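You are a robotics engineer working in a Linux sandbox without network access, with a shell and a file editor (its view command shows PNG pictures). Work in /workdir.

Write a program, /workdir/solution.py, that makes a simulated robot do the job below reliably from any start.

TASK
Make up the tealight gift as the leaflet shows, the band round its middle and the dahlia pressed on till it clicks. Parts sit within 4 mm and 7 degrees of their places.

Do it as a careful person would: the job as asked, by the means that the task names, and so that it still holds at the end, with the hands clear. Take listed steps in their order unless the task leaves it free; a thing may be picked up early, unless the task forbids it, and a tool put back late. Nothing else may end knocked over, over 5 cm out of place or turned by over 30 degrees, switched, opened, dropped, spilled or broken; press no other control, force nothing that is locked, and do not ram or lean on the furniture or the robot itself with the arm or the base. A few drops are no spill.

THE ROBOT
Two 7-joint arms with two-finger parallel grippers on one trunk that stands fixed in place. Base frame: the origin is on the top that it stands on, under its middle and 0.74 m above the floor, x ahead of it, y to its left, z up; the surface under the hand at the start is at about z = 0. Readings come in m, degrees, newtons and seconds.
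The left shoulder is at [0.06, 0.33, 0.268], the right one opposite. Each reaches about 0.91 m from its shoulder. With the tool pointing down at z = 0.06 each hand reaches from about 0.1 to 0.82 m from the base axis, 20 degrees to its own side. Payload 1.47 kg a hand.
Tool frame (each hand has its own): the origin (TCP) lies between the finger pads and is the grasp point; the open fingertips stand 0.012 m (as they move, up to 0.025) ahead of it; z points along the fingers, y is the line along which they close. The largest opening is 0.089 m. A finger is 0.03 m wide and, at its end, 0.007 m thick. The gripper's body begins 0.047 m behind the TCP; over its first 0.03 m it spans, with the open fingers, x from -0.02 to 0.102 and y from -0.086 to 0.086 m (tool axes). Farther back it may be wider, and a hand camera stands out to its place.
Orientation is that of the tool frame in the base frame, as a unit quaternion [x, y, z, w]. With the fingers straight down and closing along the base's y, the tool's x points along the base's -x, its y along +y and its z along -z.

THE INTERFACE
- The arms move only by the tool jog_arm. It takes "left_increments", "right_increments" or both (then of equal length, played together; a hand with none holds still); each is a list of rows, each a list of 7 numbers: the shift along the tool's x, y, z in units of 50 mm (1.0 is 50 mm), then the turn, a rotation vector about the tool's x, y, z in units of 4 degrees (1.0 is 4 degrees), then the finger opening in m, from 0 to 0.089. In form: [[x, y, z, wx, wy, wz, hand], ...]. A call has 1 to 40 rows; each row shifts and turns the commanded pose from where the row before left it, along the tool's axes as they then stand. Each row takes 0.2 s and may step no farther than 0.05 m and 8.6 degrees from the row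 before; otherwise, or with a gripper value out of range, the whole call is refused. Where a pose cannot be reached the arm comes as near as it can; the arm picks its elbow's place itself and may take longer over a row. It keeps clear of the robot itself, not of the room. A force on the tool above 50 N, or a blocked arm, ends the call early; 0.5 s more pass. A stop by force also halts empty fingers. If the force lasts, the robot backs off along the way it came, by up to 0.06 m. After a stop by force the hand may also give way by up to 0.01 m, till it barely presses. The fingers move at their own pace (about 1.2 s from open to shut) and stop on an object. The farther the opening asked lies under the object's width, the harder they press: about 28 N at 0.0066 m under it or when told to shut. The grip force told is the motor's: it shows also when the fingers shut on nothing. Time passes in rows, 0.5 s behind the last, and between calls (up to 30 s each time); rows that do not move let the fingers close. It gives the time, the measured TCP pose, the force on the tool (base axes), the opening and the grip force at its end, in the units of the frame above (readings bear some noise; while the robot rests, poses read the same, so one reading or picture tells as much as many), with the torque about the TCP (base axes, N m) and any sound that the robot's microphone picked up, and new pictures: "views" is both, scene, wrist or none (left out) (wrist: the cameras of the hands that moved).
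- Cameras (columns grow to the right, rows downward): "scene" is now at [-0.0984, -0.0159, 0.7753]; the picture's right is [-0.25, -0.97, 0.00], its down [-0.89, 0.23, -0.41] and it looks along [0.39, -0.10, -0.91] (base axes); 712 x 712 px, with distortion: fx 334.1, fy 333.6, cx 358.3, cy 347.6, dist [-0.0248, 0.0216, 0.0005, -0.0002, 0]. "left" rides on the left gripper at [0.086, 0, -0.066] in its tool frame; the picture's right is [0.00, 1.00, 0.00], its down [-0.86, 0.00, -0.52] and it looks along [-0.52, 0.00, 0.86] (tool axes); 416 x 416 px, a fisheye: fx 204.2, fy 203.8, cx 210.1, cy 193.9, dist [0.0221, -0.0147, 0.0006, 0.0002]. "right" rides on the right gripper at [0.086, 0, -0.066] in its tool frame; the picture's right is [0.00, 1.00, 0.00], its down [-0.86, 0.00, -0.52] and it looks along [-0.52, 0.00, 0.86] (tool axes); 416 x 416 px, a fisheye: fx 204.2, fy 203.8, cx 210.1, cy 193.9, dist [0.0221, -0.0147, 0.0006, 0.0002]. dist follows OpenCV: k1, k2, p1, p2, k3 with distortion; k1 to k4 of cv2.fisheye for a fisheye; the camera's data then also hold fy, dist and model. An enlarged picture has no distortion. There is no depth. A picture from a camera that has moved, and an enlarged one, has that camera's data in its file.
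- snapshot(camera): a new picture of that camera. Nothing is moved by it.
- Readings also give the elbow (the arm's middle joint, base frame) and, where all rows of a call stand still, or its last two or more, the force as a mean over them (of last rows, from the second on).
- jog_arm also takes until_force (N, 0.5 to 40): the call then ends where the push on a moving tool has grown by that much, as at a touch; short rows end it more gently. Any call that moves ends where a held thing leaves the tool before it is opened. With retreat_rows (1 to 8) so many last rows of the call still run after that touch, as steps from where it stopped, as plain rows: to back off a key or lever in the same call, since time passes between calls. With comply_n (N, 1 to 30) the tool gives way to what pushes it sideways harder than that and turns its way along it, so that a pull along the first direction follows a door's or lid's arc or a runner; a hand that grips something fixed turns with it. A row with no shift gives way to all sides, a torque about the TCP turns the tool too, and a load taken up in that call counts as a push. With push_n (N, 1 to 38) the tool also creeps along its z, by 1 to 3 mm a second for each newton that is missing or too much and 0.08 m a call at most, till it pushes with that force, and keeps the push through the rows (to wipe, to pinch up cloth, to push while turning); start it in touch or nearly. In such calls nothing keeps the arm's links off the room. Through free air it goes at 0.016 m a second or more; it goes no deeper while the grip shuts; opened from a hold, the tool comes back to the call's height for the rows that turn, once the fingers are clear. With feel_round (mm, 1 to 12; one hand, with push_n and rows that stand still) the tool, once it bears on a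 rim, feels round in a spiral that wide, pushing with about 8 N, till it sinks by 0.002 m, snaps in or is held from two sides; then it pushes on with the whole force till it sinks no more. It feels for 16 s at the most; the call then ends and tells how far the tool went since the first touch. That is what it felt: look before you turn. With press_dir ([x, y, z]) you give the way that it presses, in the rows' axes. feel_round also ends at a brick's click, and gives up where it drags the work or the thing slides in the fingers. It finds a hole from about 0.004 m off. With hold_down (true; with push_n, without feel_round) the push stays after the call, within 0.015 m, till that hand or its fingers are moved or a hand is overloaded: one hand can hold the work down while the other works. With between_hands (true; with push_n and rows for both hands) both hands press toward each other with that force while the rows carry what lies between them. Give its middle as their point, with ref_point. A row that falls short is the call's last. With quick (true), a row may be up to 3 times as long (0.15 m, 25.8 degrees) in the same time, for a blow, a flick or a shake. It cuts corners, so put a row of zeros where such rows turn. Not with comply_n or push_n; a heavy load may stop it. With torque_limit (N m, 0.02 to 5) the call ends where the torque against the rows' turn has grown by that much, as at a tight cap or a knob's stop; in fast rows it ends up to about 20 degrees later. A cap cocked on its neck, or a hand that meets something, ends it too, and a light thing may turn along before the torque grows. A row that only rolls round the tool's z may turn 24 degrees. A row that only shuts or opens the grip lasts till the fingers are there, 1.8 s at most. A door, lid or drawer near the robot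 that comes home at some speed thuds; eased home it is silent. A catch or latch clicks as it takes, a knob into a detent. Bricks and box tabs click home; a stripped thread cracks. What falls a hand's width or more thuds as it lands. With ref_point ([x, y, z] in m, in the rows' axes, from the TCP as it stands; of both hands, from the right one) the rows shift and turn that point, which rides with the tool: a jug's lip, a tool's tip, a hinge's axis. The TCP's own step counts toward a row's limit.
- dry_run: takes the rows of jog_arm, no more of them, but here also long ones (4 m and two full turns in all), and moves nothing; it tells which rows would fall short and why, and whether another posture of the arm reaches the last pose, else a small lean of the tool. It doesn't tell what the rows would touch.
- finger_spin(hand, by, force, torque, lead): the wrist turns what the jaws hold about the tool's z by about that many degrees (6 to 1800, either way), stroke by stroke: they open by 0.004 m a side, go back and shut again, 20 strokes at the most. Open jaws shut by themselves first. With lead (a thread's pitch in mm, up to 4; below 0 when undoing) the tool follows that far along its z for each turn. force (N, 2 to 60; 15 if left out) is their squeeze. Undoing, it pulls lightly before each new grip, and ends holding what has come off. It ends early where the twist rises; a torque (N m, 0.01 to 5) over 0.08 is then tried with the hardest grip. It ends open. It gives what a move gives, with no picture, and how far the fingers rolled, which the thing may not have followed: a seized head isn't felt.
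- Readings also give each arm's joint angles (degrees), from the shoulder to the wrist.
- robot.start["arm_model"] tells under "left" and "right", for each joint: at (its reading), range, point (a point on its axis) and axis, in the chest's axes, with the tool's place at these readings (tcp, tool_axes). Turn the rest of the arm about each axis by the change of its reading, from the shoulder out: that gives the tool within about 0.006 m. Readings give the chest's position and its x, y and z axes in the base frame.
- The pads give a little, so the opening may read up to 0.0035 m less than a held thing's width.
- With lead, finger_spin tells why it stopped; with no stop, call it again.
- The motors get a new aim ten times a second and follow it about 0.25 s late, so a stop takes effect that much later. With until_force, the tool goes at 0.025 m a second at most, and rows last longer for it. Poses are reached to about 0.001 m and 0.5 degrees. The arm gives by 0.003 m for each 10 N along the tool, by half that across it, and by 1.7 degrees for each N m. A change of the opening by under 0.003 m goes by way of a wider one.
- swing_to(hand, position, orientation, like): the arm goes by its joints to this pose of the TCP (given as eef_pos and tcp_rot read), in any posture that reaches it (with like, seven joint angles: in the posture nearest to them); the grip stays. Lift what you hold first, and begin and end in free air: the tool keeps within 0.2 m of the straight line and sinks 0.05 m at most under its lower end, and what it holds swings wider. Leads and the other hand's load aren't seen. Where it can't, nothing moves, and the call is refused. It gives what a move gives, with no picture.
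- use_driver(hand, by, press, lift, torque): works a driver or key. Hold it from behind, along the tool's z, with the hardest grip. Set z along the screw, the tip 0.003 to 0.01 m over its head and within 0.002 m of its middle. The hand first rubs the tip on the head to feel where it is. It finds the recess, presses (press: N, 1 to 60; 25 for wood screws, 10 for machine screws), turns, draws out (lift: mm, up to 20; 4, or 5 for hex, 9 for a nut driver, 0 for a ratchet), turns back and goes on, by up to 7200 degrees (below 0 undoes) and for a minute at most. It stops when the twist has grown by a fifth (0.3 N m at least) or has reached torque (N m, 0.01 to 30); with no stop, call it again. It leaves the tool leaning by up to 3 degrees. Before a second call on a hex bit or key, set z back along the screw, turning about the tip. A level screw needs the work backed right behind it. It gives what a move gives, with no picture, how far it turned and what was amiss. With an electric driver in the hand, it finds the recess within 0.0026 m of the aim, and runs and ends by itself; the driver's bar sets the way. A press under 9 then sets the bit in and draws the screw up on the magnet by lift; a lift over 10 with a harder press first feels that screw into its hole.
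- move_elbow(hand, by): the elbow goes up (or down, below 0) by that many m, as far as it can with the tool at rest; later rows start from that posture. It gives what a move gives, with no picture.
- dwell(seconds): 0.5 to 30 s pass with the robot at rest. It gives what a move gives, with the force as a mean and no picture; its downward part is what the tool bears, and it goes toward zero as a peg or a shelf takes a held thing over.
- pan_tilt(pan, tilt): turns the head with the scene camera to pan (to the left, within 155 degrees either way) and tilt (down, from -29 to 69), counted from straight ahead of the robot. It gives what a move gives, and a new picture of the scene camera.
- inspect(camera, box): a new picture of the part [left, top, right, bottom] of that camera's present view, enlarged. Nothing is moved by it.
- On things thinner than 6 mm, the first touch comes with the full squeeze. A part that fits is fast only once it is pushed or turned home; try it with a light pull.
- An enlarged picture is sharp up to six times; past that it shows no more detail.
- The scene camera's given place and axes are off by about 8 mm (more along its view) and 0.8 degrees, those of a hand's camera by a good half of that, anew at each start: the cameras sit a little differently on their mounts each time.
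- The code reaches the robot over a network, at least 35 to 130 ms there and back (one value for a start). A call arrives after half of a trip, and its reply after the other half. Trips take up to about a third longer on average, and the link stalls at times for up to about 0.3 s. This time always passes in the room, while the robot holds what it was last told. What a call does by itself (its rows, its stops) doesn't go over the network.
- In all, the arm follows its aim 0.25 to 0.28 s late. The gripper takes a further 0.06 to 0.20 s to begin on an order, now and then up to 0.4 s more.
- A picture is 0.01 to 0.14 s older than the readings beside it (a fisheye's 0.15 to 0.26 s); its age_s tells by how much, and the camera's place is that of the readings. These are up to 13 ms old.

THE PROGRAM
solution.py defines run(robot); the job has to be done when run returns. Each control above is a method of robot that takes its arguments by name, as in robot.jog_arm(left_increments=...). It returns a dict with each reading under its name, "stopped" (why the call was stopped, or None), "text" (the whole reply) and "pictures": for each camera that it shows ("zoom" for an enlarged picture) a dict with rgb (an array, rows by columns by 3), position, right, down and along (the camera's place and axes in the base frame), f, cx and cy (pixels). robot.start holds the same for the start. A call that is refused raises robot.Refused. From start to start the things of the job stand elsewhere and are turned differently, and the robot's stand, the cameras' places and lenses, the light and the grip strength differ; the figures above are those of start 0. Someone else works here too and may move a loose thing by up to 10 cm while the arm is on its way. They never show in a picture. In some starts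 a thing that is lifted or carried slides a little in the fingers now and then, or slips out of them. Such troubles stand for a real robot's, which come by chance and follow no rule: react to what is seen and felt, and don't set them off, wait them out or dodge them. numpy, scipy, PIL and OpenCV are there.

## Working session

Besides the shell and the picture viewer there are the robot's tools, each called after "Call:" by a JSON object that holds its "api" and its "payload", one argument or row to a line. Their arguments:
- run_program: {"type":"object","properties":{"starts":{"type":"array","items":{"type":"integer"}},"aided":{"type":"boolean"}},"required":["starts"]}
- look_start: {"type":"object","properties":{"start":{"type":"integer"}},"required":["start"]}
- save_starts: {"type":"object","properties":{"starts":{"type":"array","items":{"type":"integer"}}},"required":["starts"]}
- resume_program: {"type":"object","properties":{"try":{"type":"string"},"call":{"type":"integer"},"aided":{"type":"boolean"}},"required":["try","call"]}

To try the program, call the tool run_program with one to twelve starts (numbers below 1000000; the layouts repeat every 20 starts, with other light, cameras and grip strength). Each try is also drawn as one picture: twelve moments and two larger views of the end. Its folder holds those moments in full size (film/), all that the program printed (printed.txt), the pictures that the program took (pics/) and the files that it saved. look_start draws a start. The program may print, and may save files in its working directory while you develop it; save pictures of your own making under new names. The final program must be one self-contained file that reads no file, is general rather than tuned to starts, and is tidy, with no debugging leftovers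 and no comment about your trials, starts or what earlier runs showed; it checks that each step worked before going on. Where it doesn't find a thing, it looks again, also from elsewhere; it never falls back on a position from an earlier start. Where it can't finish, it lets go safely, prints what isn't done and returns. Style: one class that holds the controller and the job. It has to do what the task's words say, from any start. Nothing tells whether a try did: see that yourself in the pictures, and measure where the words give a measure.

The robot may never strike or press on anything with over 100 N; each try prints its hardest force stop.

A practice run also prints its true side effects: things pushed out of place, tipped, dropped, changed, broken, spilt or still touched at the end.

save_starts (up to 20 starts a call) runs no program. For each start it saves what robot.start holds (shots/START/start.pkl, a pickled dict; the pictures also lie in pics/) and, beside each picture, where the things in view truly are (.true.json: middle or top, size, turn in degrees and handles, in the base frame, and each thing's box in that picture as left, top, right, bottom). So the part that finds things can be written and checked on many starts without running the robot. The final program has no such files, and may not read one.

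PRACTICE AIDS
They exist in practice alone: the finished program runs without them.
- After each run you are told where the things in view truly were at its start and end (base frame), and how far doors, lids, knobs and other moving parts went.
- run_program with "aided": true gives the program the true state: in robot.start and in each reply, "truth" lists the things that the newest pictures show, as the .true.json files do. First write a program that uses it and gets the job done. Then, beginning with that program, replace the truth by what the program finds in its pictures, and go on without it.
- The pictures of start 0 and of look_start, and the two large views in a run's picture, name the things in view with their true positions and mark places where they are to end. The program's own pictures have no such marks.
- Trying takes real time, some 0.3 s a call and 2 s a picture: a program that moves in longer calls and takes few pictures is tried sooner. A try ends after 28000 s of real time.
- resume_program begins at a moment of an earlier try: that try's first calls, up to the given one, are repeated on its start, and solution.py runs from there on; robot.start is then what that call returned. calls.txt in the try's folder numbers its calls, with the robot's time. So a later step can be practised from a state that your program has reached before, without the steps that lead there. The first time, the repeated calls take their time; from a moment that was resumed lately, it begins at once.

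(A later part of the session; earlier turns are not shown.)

```bash
cd /workdir; ls; ls dev; wc -l dev/*.py solution.py; cat dev/build.sh; cat dev/ed.py
```

```text
__pycache__
dev
pics
runs
shots
solution.py
start0
base.py
base2.py
body.py
build.sh
ed.py
exp.py
fx14.pkl
geom.py
job.py
lib.py
mont.py
parts.py
res.py
run1.py
run2.py
run3.py
run4.py
run5.py
run6.py
run7.py
run8.py
run9.py
t_box.py
t_cal2.py
t_cal3.py
t_cal4.py
t_col.py
t_dah.py
t_dah2.py
t_dim.py
t_end.py
t_grid.py
t_in.py
t_lay.py
t_loc.py
t_log.py
t_meas.py
t_show.py
t_sur.py
t_tray.py
tail.py
vis0.py
vis1.py
x_grip.py
    47 dev/base.py
    63 dev/base2.py
   107 dev/body.py
     8 dev/ed.py
    85 dev/exp.py
   341 dev/geom.py
   799 dev/job.py
    21 dev/lib.py
     6 dev/mont.py
   209 dev/parts.py
     8 dev/res.py
    42 dev/run1.py
    29 dev/run2.py
    33 dev/run3.py
    22 dev/run4.py
    12 dev/run5.py
    59 dev/run6.py
    61 dev/run7.py
    53 dev/run8.py
    40 dev/run9.py
     9 dev/t_box.py
    12 dev/t_cal2.py
    18 dev/t_cal3.py
    14 dev/t_cal4.py
    26 dev/t_col.py
    28 dev/t_dah.py
    20 dev/t_dah2.py
    51 dev/t_dim.py
    16 dev/t_end.py
    49 dev/t_grid.py
    12 dev/t_in.py
    28 dev/t_lay.py
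    16 dev/t_loc.py
    14 dev/t_log.py
    21 dev/t_meas.py
    10 dev/t_show.py
    16 dev/t_sur.py
    20 dev/t_tray.py
    79 dev/tail.py
    13 dev/vis0.py
   203 dev/vis1.py
    24 dev/x_grip.py
  1537 solution.py
  4281 total
#!/bin/sh
cd /workdir; { cat dev/geom.py; echo; echo; cat dev/parts.py dev/body.py dev/job.py; [ "$1" = final ] || cat dev/tail.py; } > solution.py; python3 -m py_compile solution.py && wc -l solution.py; python3 -m pyflakes solution.py 2>/dev/null | head
class F:
    def __init__(s,name): s.name='/workdir/dev/'+name; s.t=open(s.name).read()
    def rep(s,a,b):
        assert s.t.count(a)==1,(s.t.count(a),a); s.t=s.t.replace(a,b); s.save()
    def between(s,a,b,new):
        i=s.t.index(a); k=s.t.index(b,i); s.t=s.t[:i]+new+s.t[k:]; s.save()
    def save(s): open(s.name,'w').write(s.t)
g,p,b,j,t=[F(n+'.py') for n in ('geom','parts','body','job','tail')]
```

```bash
cd /workdir; cat dev/geom.py
```

```text
"""Makes up the tealight gift: tray, peach and ivory tealights, lid, band and dahlia.

Poses are 4 x 4 matrices in metres. Plain numbers for sizes, shifts and tolerances are in mm and degrees.
"""
import heapq
import itertools
from functools import cache
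from types import SimpleNamespace

import cv2
import numpy as np
from scipy.ndimage import gaussian_filter1d, grey_opening, maximum_filter1d
from scipy.optimize import least_squares
from scipy.spatial import ConvexHull
from scipy.spatial.transform import Rotation

MM = 1e-3


# ---------------------------------------------------------------- poses

def pose(p=(0, 0, 0), yaw=0.0, pitch=0.0, roll=0.0):
    T = np.eye(4)
    T[:3, :3] = Rotation.from_euler('ZYX', [yaw, pitch, roll], degrees=True).as_matrix()
    T[:3, 3] = p
    return T


def shift(x=0.0, y=0.0, z=0.0):
    """A pure shift, given in mm."""
    return pose(np.array([x, y, z]) * MM)


def motion(d):
    """The pose made of a shift d[:3] and a rotation vector d[3:]."""
    T = pose(d[:3])
    T[:3, :3] = Rotation.from_rotvec(d[3:]).as_matrix()
    return T


def difference(a, b):
    """Where b lies in the frame of a: a shift in mm and a rotation vector in degrees."""
    T = inv(a) @ b
    return np.append(T[:3, 3] / MM, Rotation.from_matrix(T[:3, :3]).as_rotvec(degrees=True))


def inv(T):
    return np.linalg.inv(T)


def apply(T, points):
    return np.asarray(points) @ T[:3, :3].T + T[:3, 3]


def heading(T):
    """The turn about the vertical, in degrees, that is left when the tilt is taken out."""
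    return np.degrees(np.arctan2(T[1, 0] - T[0, 1], T[0, 0] + T[1, 1]))


def tilt(T):
    return np.degrees(np.arccos(np.clip(T[2, 2], -1, 1)))


def distance(a, b):
    """The horizontal distance between two poses."""
    return np.linalg.norm(a[:2, 3] - b[:2, 3]) / MM


def level(T, z=None):
    return pose((*T[:2, 3], T[2, 3] if z is None else z), heading(T))


def wrap(value, period=360.0):
    return (value + period / 2) % period - period / 2


# ---------------------------------------------------------------- shapes (given in mm)

def corners(xs, ys, zs):
    return np.array(list(itertools.product(xs, ys, zs)), float)


def ring(radius, z, n=24):
    a = np.arange(n) * 2 * np.pi / n
    return np.column_stack([radius * np.cos(a), radius * np.sin(a), np.full(n, z)])


def along_edges(segments, spacing):
    """Points with their tangents, spread along line segments."""
    out = []
    for a, b in segments:
        length = np.linalg.norm(b - a)
        n = max(1, round(length / spacing))
        out += [[*(a + (b - a) * (k + 0.5) / n), *((b - a) / length)] for k in range(n)]
    return np.array(out).reshape(-1, 6)


def planes_of(points):
    return np.unique(ConvexHull(points).equations.round(7), axis=0)


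def shape(solids=(), loops=(), spacing=2.0):
    """A model made of convex solids, seen by their outline, and of loops with plain ground on their right."""
    solids = [s * MM for s in solids]
    segments = []
    for points in solids:
        hull = ConvexHull(points)
        for i, neighbours in enumerate(hull.neighbors):
            for k, j in enumerate(neighbours):
                if j > i and hull.equations[i, :3] @ hull.equations[j, :3] < 0.999:
                    segments.append(points[np.delete(hull.simplices[i], k)])
    rims = [pair for loop in loops for pair in zip(loop * MM, np.roll(loop, -1, axis=0) * MM)]
    points, edges = np.vstack(solids + [loop * MM for loop in loops]), along_edges(segments, spacing * MM)
    return SimpleNamespace(solids=[planes_of(s) for s in solids], edges=edges, rims=along_edges(rims, spacing * MM),
                           points=points, wire=np.vstack([points, edges[:, :3]]))


def solids_at(model, T):
    return [planes @ inv(T) for planes in model.solids]


def gap(a, Ta, b, Tb):
    """About how far apart two placed shapes are (below 0 where they overlap)."""
    T = inv(Tb) @ Ta
    return min((planes[:, :3] @ points.T + planes[:, 3:]).max(0).min()
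               for model, points in ((b, apply(T, a.wire)), (a, apply(inv(T), b.wire))) for planes in model.solids) / MM


def crosses(solids, eye, points, limit=np.inf):
    """Which rays from the eye through the points meet a solid (limit 1: before the point)."""
    hit = np.zeros(len(points), bool)
    for planes in solids:
        slope = (points - eye) @ planes[:, :3].T
        t = -(planes[:, :3] @ eye + planes[:, 3]) / np.where(slope == 0, 1e-12, slope)
        enter, leave = np.where(slope < 0, t, 0).max(1), np.where(slope >= 0, t, np.inf).min(1)
        hit |= (enter < leave) & (enter < limit)
    return hit


# ---------------------------------------------------------------- pictures

def camera_pose(picture):
    T = pose(picture['position'])
    T[:3, :3] = Rotation.from_matrix(np.column_stack([picture[k] for k in ('right', 'down', 'along')])).as_matrix()
    return T


def make_view(picture, T, blockers=()):
    """An enlarged picture with its camera's pose and the solids that hide parts of it."""
    return SimpleNamespace(rgb=picture['rgb'].astype(np.float32), f=picture['f'],
                           c=np.array([picture['cx'], picture['cy']]), T=T, blockers=list(blockers))


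def project(view, points):
    q = apply(inv(view.T), points)
    return view.f * q[..., :2] / np.maximum(q[..., 2:], MM) + view.c


def on_plane(view, uv, z):
    rays = np.column_stack([(uv - view.c) / view.f, np.ones(len(uv))]) @ view.T[:3, :3].T
    return view.T[:3, 3] + rays * ((z - view.T[2, 3]) / rays[:, 2:])


def sample(view, uv):
    uv = uv.astype(np.float32)
    return cv2.remap(view.rgb, uv[..., 0], uv[..., 1], cv2.INTER_CUBIC, borderMode=cv2.BORDER_REPLICATE)


# ---------------------------------------------------------------- fitting a model to the edges in pictures

def outline(view, model, T):
    """The model's visible outline: points, their pixels, and the pixels per mm outward."""
    eye = apply(inv(T), view.T[:3, 3])
    samples = np.vstack([model.edges, model.rims])
    P, tangent = samples[:, :3], samples[:, 3:]
    out = np.cross(tangent, eye - P)
    keep = np.linalg.norm(out, axis=1) > 0.25 * np.linalg.norm(eye - P, axis=1)
    out /= np.linalg.norm(out, axis=1, keepdims=True) + 1e-12
    n = len(model.edges)
    front, back = (crosses(model.solids, eye, P[:n] + s * 0.01 * MM * out[:n]) for s in (1, -1))
    keep[:n] &= front != back
    out[:n][front] *= -1
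    P, out, tangent = P[keep], out[keep], tangent[keep]
    uv = project(view, apply(T, P))
    along = project(view, apply(T, P + MM * tangent)) - uv
    normal = along[:, ::-1] * [1, -1] / np.linalg.norm(along, axis=1, keepdims=True)
    scale = ((project(view, apply(T, P + MM * out)) - uv) * normal).sum(1)
    keep = ((uv > 4) & (uv < np.array(view.rgb.shape[1::-1]) - 5)).all(1)
    for step in (0, 1.5 * MM):
        keep &= ~crosses(view.blockers, view.T[:3, 3], apply(T, P + step * out), 1.0)
    return P[keep], uv[keep], (normal * scale[:, None])[keep]


def edge_scores(view, uv, outward, reach):
    """Searches across the outline for colour steps with plain ground beyond them.

    Gives the offsets tried (mm), and for each point and offset the step's exact place and its score.
    """
    size = np.linalg.norm(outward, axis=1)
    ds = 0.5 / np.median(size)
    s = np.arange(-np.ceil(reach / ds) - 4, np.ceil((reach + 3.5) / ds) + 9) * ds
    sideways = (outward[:, ::-1] * [1, -1] / size[:, None])[:, None]
    line = uv[:, None] + s[:, None] * outward[:, None]
    colour = np.mean([sample(view, line + k * sideways) for k in (-1, 0, 1)], axis=0)
    colour = grey_opening(colour, size=(1, 2 * int(0.5 / ds + 1.5) + 1, 1))
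    step = np.linalg.norm(gaussian_filter1d(colour, 1.5, axis=1, order=1, mode='nearest'), axis=2)
    sharp = step / (step + 6)
    half = int(1.5 / ds)
    beyond = np.roll(maximum_filter1d(sharp, 2 * half + 1, axis=1), -(half + 6), axis=1)
    before, after = np.roll(step, 1, 1), np.roll(step, -1, 1)
    peak = (step >= before) & (step > after) & (abs(s) <= reach)
    where = s + ds * np.clip((before - after) / np.minimum(2 * (before - 2 * step + after), -1e-6), -0.5, 0.5)
    return s, where, np.where(peak, sharp * (1.1 - beyond), 0)


def shifted(T, axes, d):
    """T shifted along the given axes and turned about its own origin."""
    out = T.copy()
    out[:3, 3] += axes @ d[:3]
    out[:3, :3] = Rotation.from_rotvec(axes @ d[3:]).as_matrix() @ T[:3, :3]
    return out


def observe(views, model, T, axes, reach):
    """For each view: how the outline moves with the six pose changes, and the edges near it."""
    out = []
    for view in views:
        P, uv, outward = outline(view, model, T)
        if len(P) >= 3:
            moved = [project(view, apply(shifted(T, axes, d * 1e-5), P)) for d in np.eye(6)]
            J = np.stack([((m - uv) * outward).sum(1) / (outward ** 2).sum(1) / 1e-5 for m in moved], 1)
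            out.append((J, *edge_scores(view, uv, outward, reach)))
    return out


def fit(views, model, T, freedom, axes=np.eye(3), reach=3.0, tolerance=0.5):
    """Refines a pose that may be off by freedom (mm and degrees, along and about the axes).

    Gives the pose and the share of the outline that lies on edges, in the worse of the first two axes.
    """
    bound = np.maximum(freedom, 0.01) * np.repeat([MM, np.pi / 180], 3)
    seen = observe(views, model, T, axes, 0.5)
    if not seen:
        return T, 0.0
    effect = np.abs(np.vstack([o[0] for o in seen])).max(0) * bound
    widest = np.argsort(effect)[-3:]
    tries = np.array(list(itertools.product(*[
        np.linspace(-b, b, 2 * min(int(e / 0.7), 8) + 1) if k in widest and e > 0.7 else [0]
        for k, (b, e) in enumerate(zip(bound, effect))])))
    votes = 0
    for J, s, _, score in observe(views, model, T, axes, np.linalg.norm(effect[widest]) + 1):
        width = max(0.5, effect.max() / 16) / (s[1] - s[0])
        soft = gaussian_filter1d(maximum_filter1d(score, int(2 * width) + 1, axis=1), width / 2, axis=1)
        index = np.clip(np.rint((tries @ J.T - s[0]) / (s[1] - s[0])).astype(int), 0, len(s) - 1)
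        votes = votes + soft[np.arange(len(J)), index].sum(1)
    total = tries[np.argmax(votes)]
    T = shifted(T, axes, total)
    last = 1.7 * tolerance
    for reach in (*np.geomspace(reach, last, 2 + int(2 * np.log2(reach / last))), last):
        seen = observe(views, model, T, axes, reach)
        if not seen:
            return T, 0.0
        J = np.vstack([o[0] for o in seen])
        best = [(score * np.exp(-(s / reach) ** 2)).argmax(1)[:, None] for _, s, _, score in seen]
        offset, weight = (np.concatenate([np.take_along_axis(o[k], b, 1)[:, 0] for o, b in zip(seen, best)])
                          for k in (2, 3))
        weight = np.where(weight > 0.15, weight, 0)
        d = np.zeros(6)
        for _ in range(6):
            w = weight / (1 + ((offset - J @ d) / (reach / 4)) ** 2) / tolerance ** 2
            d = np.linalg.solve(J.T @ (J * w[:, None]) + np.diag(4 / bound ** 2),
                                J.T @ (w * offset) - 4 * total / bound ** 2)
        total = total + d
        T = shifted(T, axes, d)
    agree = np.minimum(weight / 0.4, 1) * (abs(offset - J @ d) < tolerance)
    return T, min(agree @ J[:, k] ** 2 / ((J[:, k] ** 2).sum() + 1) for k in (0, 1))


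# ---------------------------------------------------------------- a hand camera's mount, from the board's grid

BOARD_TOP = 8 * MM
GRID = 20 * MM


def grid_marks(rgb):
    """Pixels on thin bright lines over plain ground, with the lines' directions."""
    grey = rgb.mean(2)
    smooth = cv2.GaussianBlur(np.log(grey + 10), (0, 0), 1.0)
    gx, gy = (cv2.Sobel(smooth, -1, i, 1 - i, ksize=1) / 2 for i in (1, 0))
    xx, yy = (cv2.Sobel(smooth, -1, i, 2 - i, ksize=1) for i in (2, 0))
    xy = cv2.Sobel(smooth, -1, 1, 1, ksize=3) / 4
    bend = (xx + yy) / 2 - np.hypot((xx - yy) / 2, xy)
    angle = 0.5 * np.arctan2(-2 * xy, yy - xx)
    normal = np.dstack([np.cos(angle), np.sin(angle)])
    to_crest = normal * (-(gx * normal[..., 0] + gy * normal[..., 1]) / np.minimum(bend, -1e-6))[..., None]
    ground, kernel = cv2.medianBlur(grey.astype(np.uint8), 5), np.ones((11, 11))
    plain = cv2.dilate(ground, kernel) < 1.15 * cv2.erode(ground, kernel) + 3
    found = (bend < -0.006) & (abs(to_crest) < 0.5).all(2) & plain
    return (np.argwhere(found)[:, ::-1] + to_crest[found])[::2], (normal[found][:, ::-1] * [1, -1])[::2]


def pose_over_grid(view):
    """The camera's pose in axes that follow the grid, up to whole squares, and how many marks agree."""
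    uv, tangent = grid_marks(view.rgb)
    if len(uv) < 100:
        return view.T, 0
    d = (on_plane(view, uv + tangent, BOARD_TOP) - on_plane(view, uv, BOARD_TOP))[:, :2] @ [1, 1j]
    turn = -np.angle((d ** 4 / abs(d) ** 4).sum()) / 4
    d = d * np.exp(1j * turn)
    straight = abs(np.sin(2 * np.angle(d))) < 0.25
    uv, axis = uv[straight], (abs(d.real) > abs(d.imag))[straight].astype(int)

    def across(x):
        moved = SimpleNamespace(f=view.f, c=view.c, T=shifted(view.T, np.eye(3), x))
        return on_plane(moved, uv, BOARD_TOP)[np.arange(len(uv)), axis]

    x = np.array([0, 0, 0, 0, 0, turn])
    waves = np.exp(2j * np.pi * across(x) / GRID)
    x[:2] = [-np.angle(waves[axis == k].sum()) * GRID / (2 * np.pi) for k in (0, 1)]
    for scale in (3, 1, 0.3, 0.1):
        x = least_squares(lambda x: wrap(across(x), GRID) / MM, x, loss='cauchy', f_scale=scale, x_scale=MM).x
    agree = abs(wrap(across(x), GRID)) < 0.3 * MM
    return shifted(view.T, np.eye(3), x), min(agree[axis == k].sum() for k in (0, 1))


def mount_error(pairs):
    """The camera's error on its mount, from pairs of told and seen poses; with the misfit of each (mm)."""
    def misfit(x):
        out = []
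        for told, seen in pairs:
            T = pose((x[6], x[7], 0), np.degrees(x[8])) @ told @ motion(x[:6])
            off = T[:3, 3] - seen[:3, 3]
            out += [*wrap(off[:2], GRID) / MM, off[2] / MM, *3 * difference(seen, T)[3:]]
        return np.append(out, x[:6] / np.repeat([0.03, 0.1], 3))

    turn = np.radians(np.median([heading(seen @ inv(told)) for told, seen in pairs]))
    best = min((least_squares(misfit, [0, 0, 0, 0, 0, 0, dx, dy, turn], x_scale=MM, loss='soft_l1', f_scale=0.3)
                for dx, dy in itertools.product(np.arange(3) * GRID / 3, repeat=2)), key=lambda r: r.cost)
    return motion(best.x[:6]), best.fun[:-6].reshape(-1, 6)
```

```bash
cd /workdir; cat dev/body.py
```

```text
# ---------------------------------------------------------------- the robot's build

DOWN = pose(pitch=180)
HALF_TURN = pose(yaw=180)
MOUNT = pose((0.0865, 0, -0.0663), pitch=-31.15) @ pose(yaw=90)
UPPER_ARM, FOREARM, WRIST_OFFSET, HAND_LENGTH = 0.2977, 0.3512, 0.076, 0.247
POLE = shape([drum(55, 800)], spacing=25)
SHOULDER = shape([drum(75, 150), drum(100, 600, 150)], spacing=25)
# The leaflet that leans behind the board, and the wall on the right, in the board's frame.
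BACKDROP = shape([np.vstack([corners((174, 420), (-255, 255), (-8,)), corners((367, 420), (-255, 255), (257,))]),
                  corners((-400, 400), (-700, -630), (-8, 900))], spacing=25)


def fingertip(opening):
    """How far the fingertips stand ahead of the TCP."""
    return np.interp(opening, [25, 40, 55, 70, 88.6], [25, 24.1, 22, 18.8, 12.4])


def finger_solids(narrow, wide):
    tip = fingertip(narrow)
    return [np.vstack([corners((-15.5, 15.5), (s * narrow / 2, s * (wide / 2 + 7.5)), (tip,)),
                       corners((-17, 17), (s * narrow / 2, s * (wide / 2 + 25)), (tip - 60,))]) for s in (1, -1)]


@cache
def hand_shape(narrow, wide):
    """The room that a hand takes with its fingers anywhere between two openings."""
    return shape(finger_solids(narrow, wide) + [corners((-25, 105), (-86, 86), (-47, -95)), drum(50, -95, -300, 8)],
                 spacing=7)


def grasp_pose(width, height, offset, lean):
    """The tool in a part's frame, with the fingertips' lowest corner at the given height."""
    tip = fingertip(width)
    T = DOWN @ pose(pitch=lean) @ shift(x=np.clip(0.35 * lean, -7, 7), z=-tip)
    return shift(offset, 0, height - apply(T, corners((-15, 15), (0,), (tip,)) * MM)[:, 2].min() / MM) @ T


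def shoulder(hand):
    return pose((0.06, 0.33 * hand.side, 0.268))


def azimuth(hand, T):
    return np.degrees(np.arctan2(T[1, 3] - 0.33 * hand.side, T[0, 3] - 0.06))


def wrist_angle(hand, T):
    """The last joint's angle when the elbow is up."""
    return wrap(180 + hand.side * (heading(T @ DOWN) - azimuth(hand, T)))


def strain(hand, T):
    """How awkward a tool pose is for an arm: 0 when easy, infinite when out of reach."""
    arm = T[:3, 3] - HAND_LENGTH * T[:3, 2] - [0.06, 0.33 * hand.side, 0.268]
    along = arm @ T[:3, 2]
    span = np.hypot(along, np.sqrt(arm @ arm - along ** 2) - WRIST_OFFSET)
    margin, wrist = min(span - 0.141, UPPER_ARM + FOREARM - span) / MM, abs(wrist_angle(hand, T))
    return np.inf if margin < 12 or wrist > 166 else max(0, 70 - margin) + max(0, wrist - 120)


def posture(hand, T):
    """Approximate joint angles for a tool pose, with the elbow up."""
    arm = T[:3, 3] - HAND_LENGTH * T[:3, 2] - shoulder(hand)[:3, 3]
    out = np.hypot(*arm[:2])
    a, b, c = UPPER_ARM, FOREARM, np.clip(np.hypot(out - WRIST_OFFSET, arm[2]), 0.141, 0.648)
    lift = np.degrees(np.arctan2(out - WRIST_OFFSET, arm[2]) - np.arccos((a * a + c * c - b * b) / (2 * a * c))) - 10.2
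    elbow = 202.9 - np.degrees(np.arccos((a * a + b * b - c * c) / (2 * a * b)))
    bend = 180 - lift - elbow - np.degrees(np.arcsin(T[:2, 2] @ arm[:2] / out))
    return [float(angle) for angle in (-hand.side * np.degrees(np.arctan2(arm[1], arm[0])), lift, 0, elbow, 0, bend,
                                       wrist_angle(hand, T))]


def twist(hand, a, b):
    """The turn about the vertical from one tool pose to another, the way round that the wrist allows."""
    rough = hand.side * (wrist_angle(hand, b) - wrist_angle(hand, a)) + azimuth(hand, b) - azimuth(hand, a)
    return rough + wrap(heading(b @ inv(a)) - rough)


def path_length(hand, a, b, step, turn):
    """How many steps of at most the given shift and turn lead from one tool pose to another."""
    spin = twist(hand, a, b)
    angle = abs(spin) + np.linalg.norm(difference(pose(yaw=spin) @ a, b)[3:])
    return int(max(np.linalg.norm(b[:3, 3] - a[:3, 3]) / MM / step, angle / turn)) + 1


def straight_path(hand, a, b, n):
    spin = twist(hand, a, b)
    main = np.array([*(b[:3, 3] - a[:3, 3]), 0, 0, np.radians(spin)])
    rest = np.append([0, 0, 0], np.radians(difference(pose(yaw=spin) @ a, b)[3:]))
    return [shifted(a, np.eye(3), main * k / n) @ motion(rest * k / n) for k in range(n + 1)]


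def swing_path(hand, a, b, n=12):
    """About the way that the tool takes when the arm moves by its joints."""
    sweep = azimuth(hand, b) - azimuth(hand, a)
    turns = [shoulder(hand) @ pose(yaw=sweep * k / n) @ inv(shoulder(hand)) for k in range(n + 1)]
    return [turn @ T for turn, T in zip(turns, straight_path(hand, a, inv(turns[-1]) @ b, n))]


def at_least(z, T):
    return shift(z=max(0, z - T[2, 3] / MM)) @ T


def bottom(model, T):
    return apply(T, model.points)[:, 2].min() / MM
```

```bash
cd /workdir; cat dev/parts.py
```

```text
# ---------------------------------------------------------------- the things of the job (mm, origin under the middle)

def block(x, y, top, bottom=0.0):
    return corners((-x, x), (-y, y), (bottom, top))


def drum(radius, top, bottom=0.0, n=12):
    return np.vstack([ring(radius, bottom, n), ring(radius, top, n)])


def face(x, y, z):
    return shape(loops=[corners((-x, x), (-y, y), (z,))[[0, 1, 3, 2]]])


def kind(outlines, body, width, heights, period=180, offsets=(0,), squeeze=5.0):
    """A sort of part: what may show of it, what it fills, its symmetry, and how wide, high and where it is gripped.

    Card is crushed by the full grip, so the fingers are only asked to close to squeeze mm under the width.
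    """
    return SimpleNamespace(outline=outlines[0], outlines=outlines, body=shape(body, spacing=4), width=width,
                           heights=heights, period=period, offsets=offsets, squeeze=squeeze)


# The dahlia's axes pass between two petals, where flat fingers hold it without turning it.
PETALS = np.vstack([apply(pose(yaw=a), [[22.1, -1.6, 7.5], [22.1, 1.6, 7.5], [18.6, 5, 8]]) for a in range(15, 360, 30)])
TRAY_WALLS = [block(82, 23.1, 12)] + [corners((80.3 * s, 81.7 * s), (-22.6, 22.6), (1, 20)) for s in (1, -1)]
WAX = ring(17.8, 16.4)[::-1]
BOARD = shape([block(160, 390, 0, -8)], spacing=6)
ALONG = (0, 25, -25, 50, -50)
TEALIGHT = kind([shape(loops=[ring(19, 17)]), shape(loops=[WAX])], [drum(19, 17)], 37.6, (4, 7, 11.5), period=15)
KINDS = dict(
    tray=kind([shape(TRAY_WALLS)], TRAY_WALLS, 46, (3, 6), offsets=ALONG, squeeze=4),
    peach=TEALIGHT,
    ivory=TEALIGHT,
    lid=kind([shape([block(84, 25, 17)]), face(84, 25, 17)], [block(84, 25, 17)], 50, (4, 7), offsets=ALONG),
    box=kind([shape([block(84, 25, 21.5, 4.5), block(82, 23, 5)]), face(84, 25, 21.5)], [block(84, 25, 21.5)], 50, (7,),
             offsets=ALONG, squeeze=6),
    band=kind([shape([block(13, 27.3, 25.8)], spacing=1.5), face(13, 27.3, 25.8)],
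              [block(13, 27.3, 25.8), drum(2.5, 30, 25.8)], 54.6, (6, 9)),
    dahlia=kind([shape(loops=[PETALS, ring(4.6, 13.2, 12)])], [np.vstack([drum(21, 8), ring(4.3, 16, 12)])], 39.8,
                (2.5, 5), period=30))


# ---------------------------------------------------------------- finding things on a map of the table

CELL = 2 * MM
MAP = np.stack(np.meshgrid(np.arange(0.03, 0.62, CELL), np.arange(-0.64, 0.64, CELL), [BOARD_TOP], indexing='ij'),
               -1)[:, :, 0]


def ramp(value, low, high):
    return np.clip((value - low) / (high - low), 0, 1).astype(np.float32)


def near(T, x, y):
    """The cells of the map within x and y mm of a pose, in its own axes."""
    dx, dy = MAP[:, :1, 0] - T[0, 3], MAP[:1, :, 1] - T[1, 3]
    return (abs(dx * T[0, 0] + dy * T[1, 0]) < x * MM) & (abs(dx * T[0, 1] + dy * T[1, 1]) < y * MM)


def table_map(views, board=None):
    """The views laid on the board's plane; where the board is known, in units of its own colour."""
    colour, best = np.ones(MAP.shape, np.float32), np.ones(MAP.shape[:2])
    for view in views:
        uv = project(view, MAP)
        off_centre = abs(2 * uv / view.rgb.shape[1::-1] - 1).max(2)
        seen = sample(SimpleNamespace(rgb=cv2.GaussianBlur(view.rgb, (0, 0), 1)), uv)
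        if board is not None:
            on_board = near(board, 150, 380) & (off_centre < 1)
            if not on_board.any():
                continue
            grey = seen[on_board].mean(1)
            seen /= np.median(seen[on_board][grey <= 1.3 * np.percentile(grey, 35)], axis=0) + 1e-3
        colour[off_centre < best] = seen[off_centre < best]
        best = np.minimum(best, off_centre)
    return colour


def tints(colour):
    """Brightness, and how far each colour leans toward orange and toward pink."""
    light = colour.mean(-1) + 1e-3
    red, green, blue = np.moveaxis(colour, -1, 0)
    return light, (red - blue) / light, ((red + blue) / 2 - green) / light


def colour_evidence(colour):
    """For each cell of the map, how much it looks like each part (0 to 1)."""
    light, warm, rosy = tints(colour)
    pale = ramp(warm, 0.45, 0.35) * ramp(light, 1.3, 1.8)
    peach = ramp(warm, 0.45, 0.6) * ramp(light, 1.6, 2.2) * ramp(rosy, 0.25, 0.15)
    flowers = ramp(cv2.blur(abs(rosy - cv2.blur(rosy, (5, 5))), (3, 3)), 0.015, 0.035)
    pink = ramp(rosy, 0.12, 0.25)
    return dict(peach=peach, ivory=ramp(warm - 2 * rosy, 0.18, 0.28) * pale * ramp(light, 2.2, 2.8),
                tray=np.maximum(ramp(warm - 2 * rosy, 0.11, 0.17) * pale, peach), lid=flowers, box=flowers,
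                band=pink, dahlia=pink, knob=ramp(rosy, 0.15, 0.05) * ramp(light, 1.8, 2.6))


def match_score(evidence, points, eye, place, yaw):
    """How well the silhouette of the points, as seen at the given place, stands out at each cell."""
    world = apply(pose(place, yaw), points)
    shadow = (eye + (world - eye) * (BOARD_TOP - eye[2]) / (world[:, 2:] - eye[2]) - place)[:, 1::-1] / CELL
    half = np.ceil(abs(shadow).max(0)).astype(int) + 5
    inside = np.zeros(2 * half[::-1] + 1, np.uint8)
    cv2.fillConvexPoly(inside, cv2.convexHull(np.rint((shadow + half) * 8).astype(np.int32)), 1, shift=3)
    around = cv2.dilate(inside, cv2.getStructuringElement(cv2.MORPH_ELLIPSE, (9, 9))) - inside
    return cv2.filter2D(evidence, -1, inside / inside.sum() - around / around.sum(), borderType=cv2.BORDER_CONSTANT)


def best_match(evidence, points, eye, yaws=(0,), bonus=0.0):
    """The pose on the board's plane at which the points' silhouette fits best, and its score."""
    bonus = np.broadcast_to(bonus, evidence.shape)
    place, window = np.array([0.33, 0, BOARD_TOP]), np.s_[:, :]
    for _ in range(2):
        found = []
        for yaw in yaws:
            score = match_score(evidence[window], points, eye, place, yaw) + bonus[window]
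            found.append((score.max(), yaw, np.unravel_index(score.argmax(), score.shape)))
        score, yaw, cell = max(found)
        place = MAP[window][cell]
        half = int(np.linalg.norm(points, axis=1).max() / CELL) + 25
        window = tuple(slice(max(k - half, 0), k + half) for k in cell)
        yaws = yaw + np.arange(-8, 9, 2) if len(yaws) > 1 else yaws
    return pose(place, yaw), score


def find_part(name, evidence, eye, taken):
    """The likeliest pose of a part on the map, outside the cells taken by other things, and its score."""
    round_part = KINDS[name].period < 180
    bonus = -1.0 * taken
    if name == 'dahlia':
        knob = match_score(evidence['knob'], ring(4, 15) * MM, eye, np.array([0.33, 0, BOARD_TOP]), 0)
        bonus += 0.5 * cv2.dilate(knob, np.ones((5, 5))) - 0.2
    return best_match(evidence[name], KINDS[name].outline.points, eye, (0,) if round_part else range(0, 180, 12), bonus)


def find_board(views):
    """The board's pose as the views show it, and the share of its outline that was seen."""
    grey = table_map(views).mean(2)
    dark = ramp(grey / np.percentile(grey, 80), 0.55, 0.4) * (grey > 1)
    guess, _ = best_match(dark, BOARD.points, views[0].T[:3, 3], (-6, 0, 6))
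    return fit(views, BOARD, guess, [10, 10, 40, 2, 2, 2], reach=16, tolerance=1)


# ---------------------------------------------------------------- measuring a part in close views

def resting_poses(part_kind, T, board, doubt):
    """How a part may lie at its place (on the board, on the table, on the board's edge), and how far it may tilt."""
    flat = pose((*T[:2, 3], BOARD_TOP), heading(T))
    local = apply(inv(board), flat[:3, 3])[:2] / MM
    axis = np.argmax(abs(local) - [160, 390])
    beyond = abs(local[axis]) - [160, 390][axis]
    outward = board[:3, axis] * np.sign(local[axis])
    reach = (part_kind.body.points @ flat[:3, :3].T @ outward).max() / MM
    poses = [(flat, 0)] if beyond < doubt else []
    if beyond > reach - doubt:
        poses.append((shift(z=-8) @ flat, 0))
    if -doubt < beyond < reach + doubt:
        slope = np.arcsin(8 / (np.clip(beyond, 0, reach) + reach))
        lean = [0, 0, reach * MM * np.sin(slope) - BOARD_TOP, *slope * np.cross([0, 0, 1], outward)]
        poses += [(shifted(flat, np.eye(3), np.array(lean) * [1, 1, 1, k, k, 1]), 8) for k in (1, 1.35)]
    return poses


def measure(views, part_kind, guesses, doubt):
    """The best fit of a part from guesses (pose, possible tilt) that may be off by doubt mm, and its quality."""
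    found = []
    spin = 0 if part_kind is TEALIGHT else min(8, doubt)
    yaws = (0, 10, 20) if part_kind.period == 30 and doubt > 6 else (0,)
    for (T, slant), yaw, model in itertools.product(guesses, yaws, part_kind.outlines):
        T = T @ pose(yaw=yaw)
        passes = [[doubt, doubt, 0, 0, 0, spin]] + [[3, 3, 4, slant, slant, spin / 3]] * bool(slant)
        for freedom in passes + [[doubt, 1.5, 2 * bool(slant), slant / 2, slant / 2, spin / 4]]:
            T, quality = fit(views, model, T, freedom, T[:3, :3])
        found.append((T, quality - 0.08 * bool(slant)))
    return max(found, key=lambda f: f[1])


def find_pose(views, part_kind, T, board):
    """A part's pose near T: resting as usual, else at any small height and tilt; with the fit's quality."""
    raised = [T[2, 3]] if T[2, 3] > BOARD_TOP + MM else []
    for these, doubt in ((views[:1], 14), (views, 4)):
        places = [T @ shift(x) for x in ((0, 22, -22) if doubt > 4 and part_kind.offsets is ALONG else (0,))]
        guesses = [guess for U in places for guess in resting_poses(part_kind, U, board, doubt)]
        T, quality = measure(these, part_kind, guesses + [(level(T, z), 0) for z in raised], doubt)
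    if quality < 0.6:
        U, other = measure(views, part_kind, [(level(T, z * MM), 12) for z in (5, 14, 22, 30)], 10)
        if other > quality + 0.1:
            return U, other
    return T, quality


def rolled(T, angle):
    """The band's pose turned about its width, through its middle."""
    return T @ shift(z=12.9) @ pose(pitch=angle) @ shift(z=-12.9)


def band_roll(views, T):
    """By how many degrees the band lies rolled from upright, told by where its golden stud shows or may hide."""
    stud = np.vstack([ring(1.8, z, 8) for z in (27, 28, 29)]) * MM
    scores = {}
    for roll, view in itertools.product((0, 90, -90), views):
        U = rolled(T, roll)
        shown = stud[~crosses(KINDS['band'].outline.solids, apply(inv(U), view.T[:3, 3]), stud, 1.0)]
        if len(shown) >= 6:
            light, warm, rosy = tints(sample(view, project(view, np.array([apply(U @ shift(y=y), shown)
                                                                           for y in (0, -9, 9)]))))
            gold = np.percentile(warm - 2 * rosy, 80, axis=1)
            scores[roll] = max(scores.get(roll, 0), gold[0] - gold[1:].max())
    return max({0: 0.2, 90: 0.15, -90: 0.15, 180: 0.1, **scores}.items(), key=lambda item: item[1])[0]
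```

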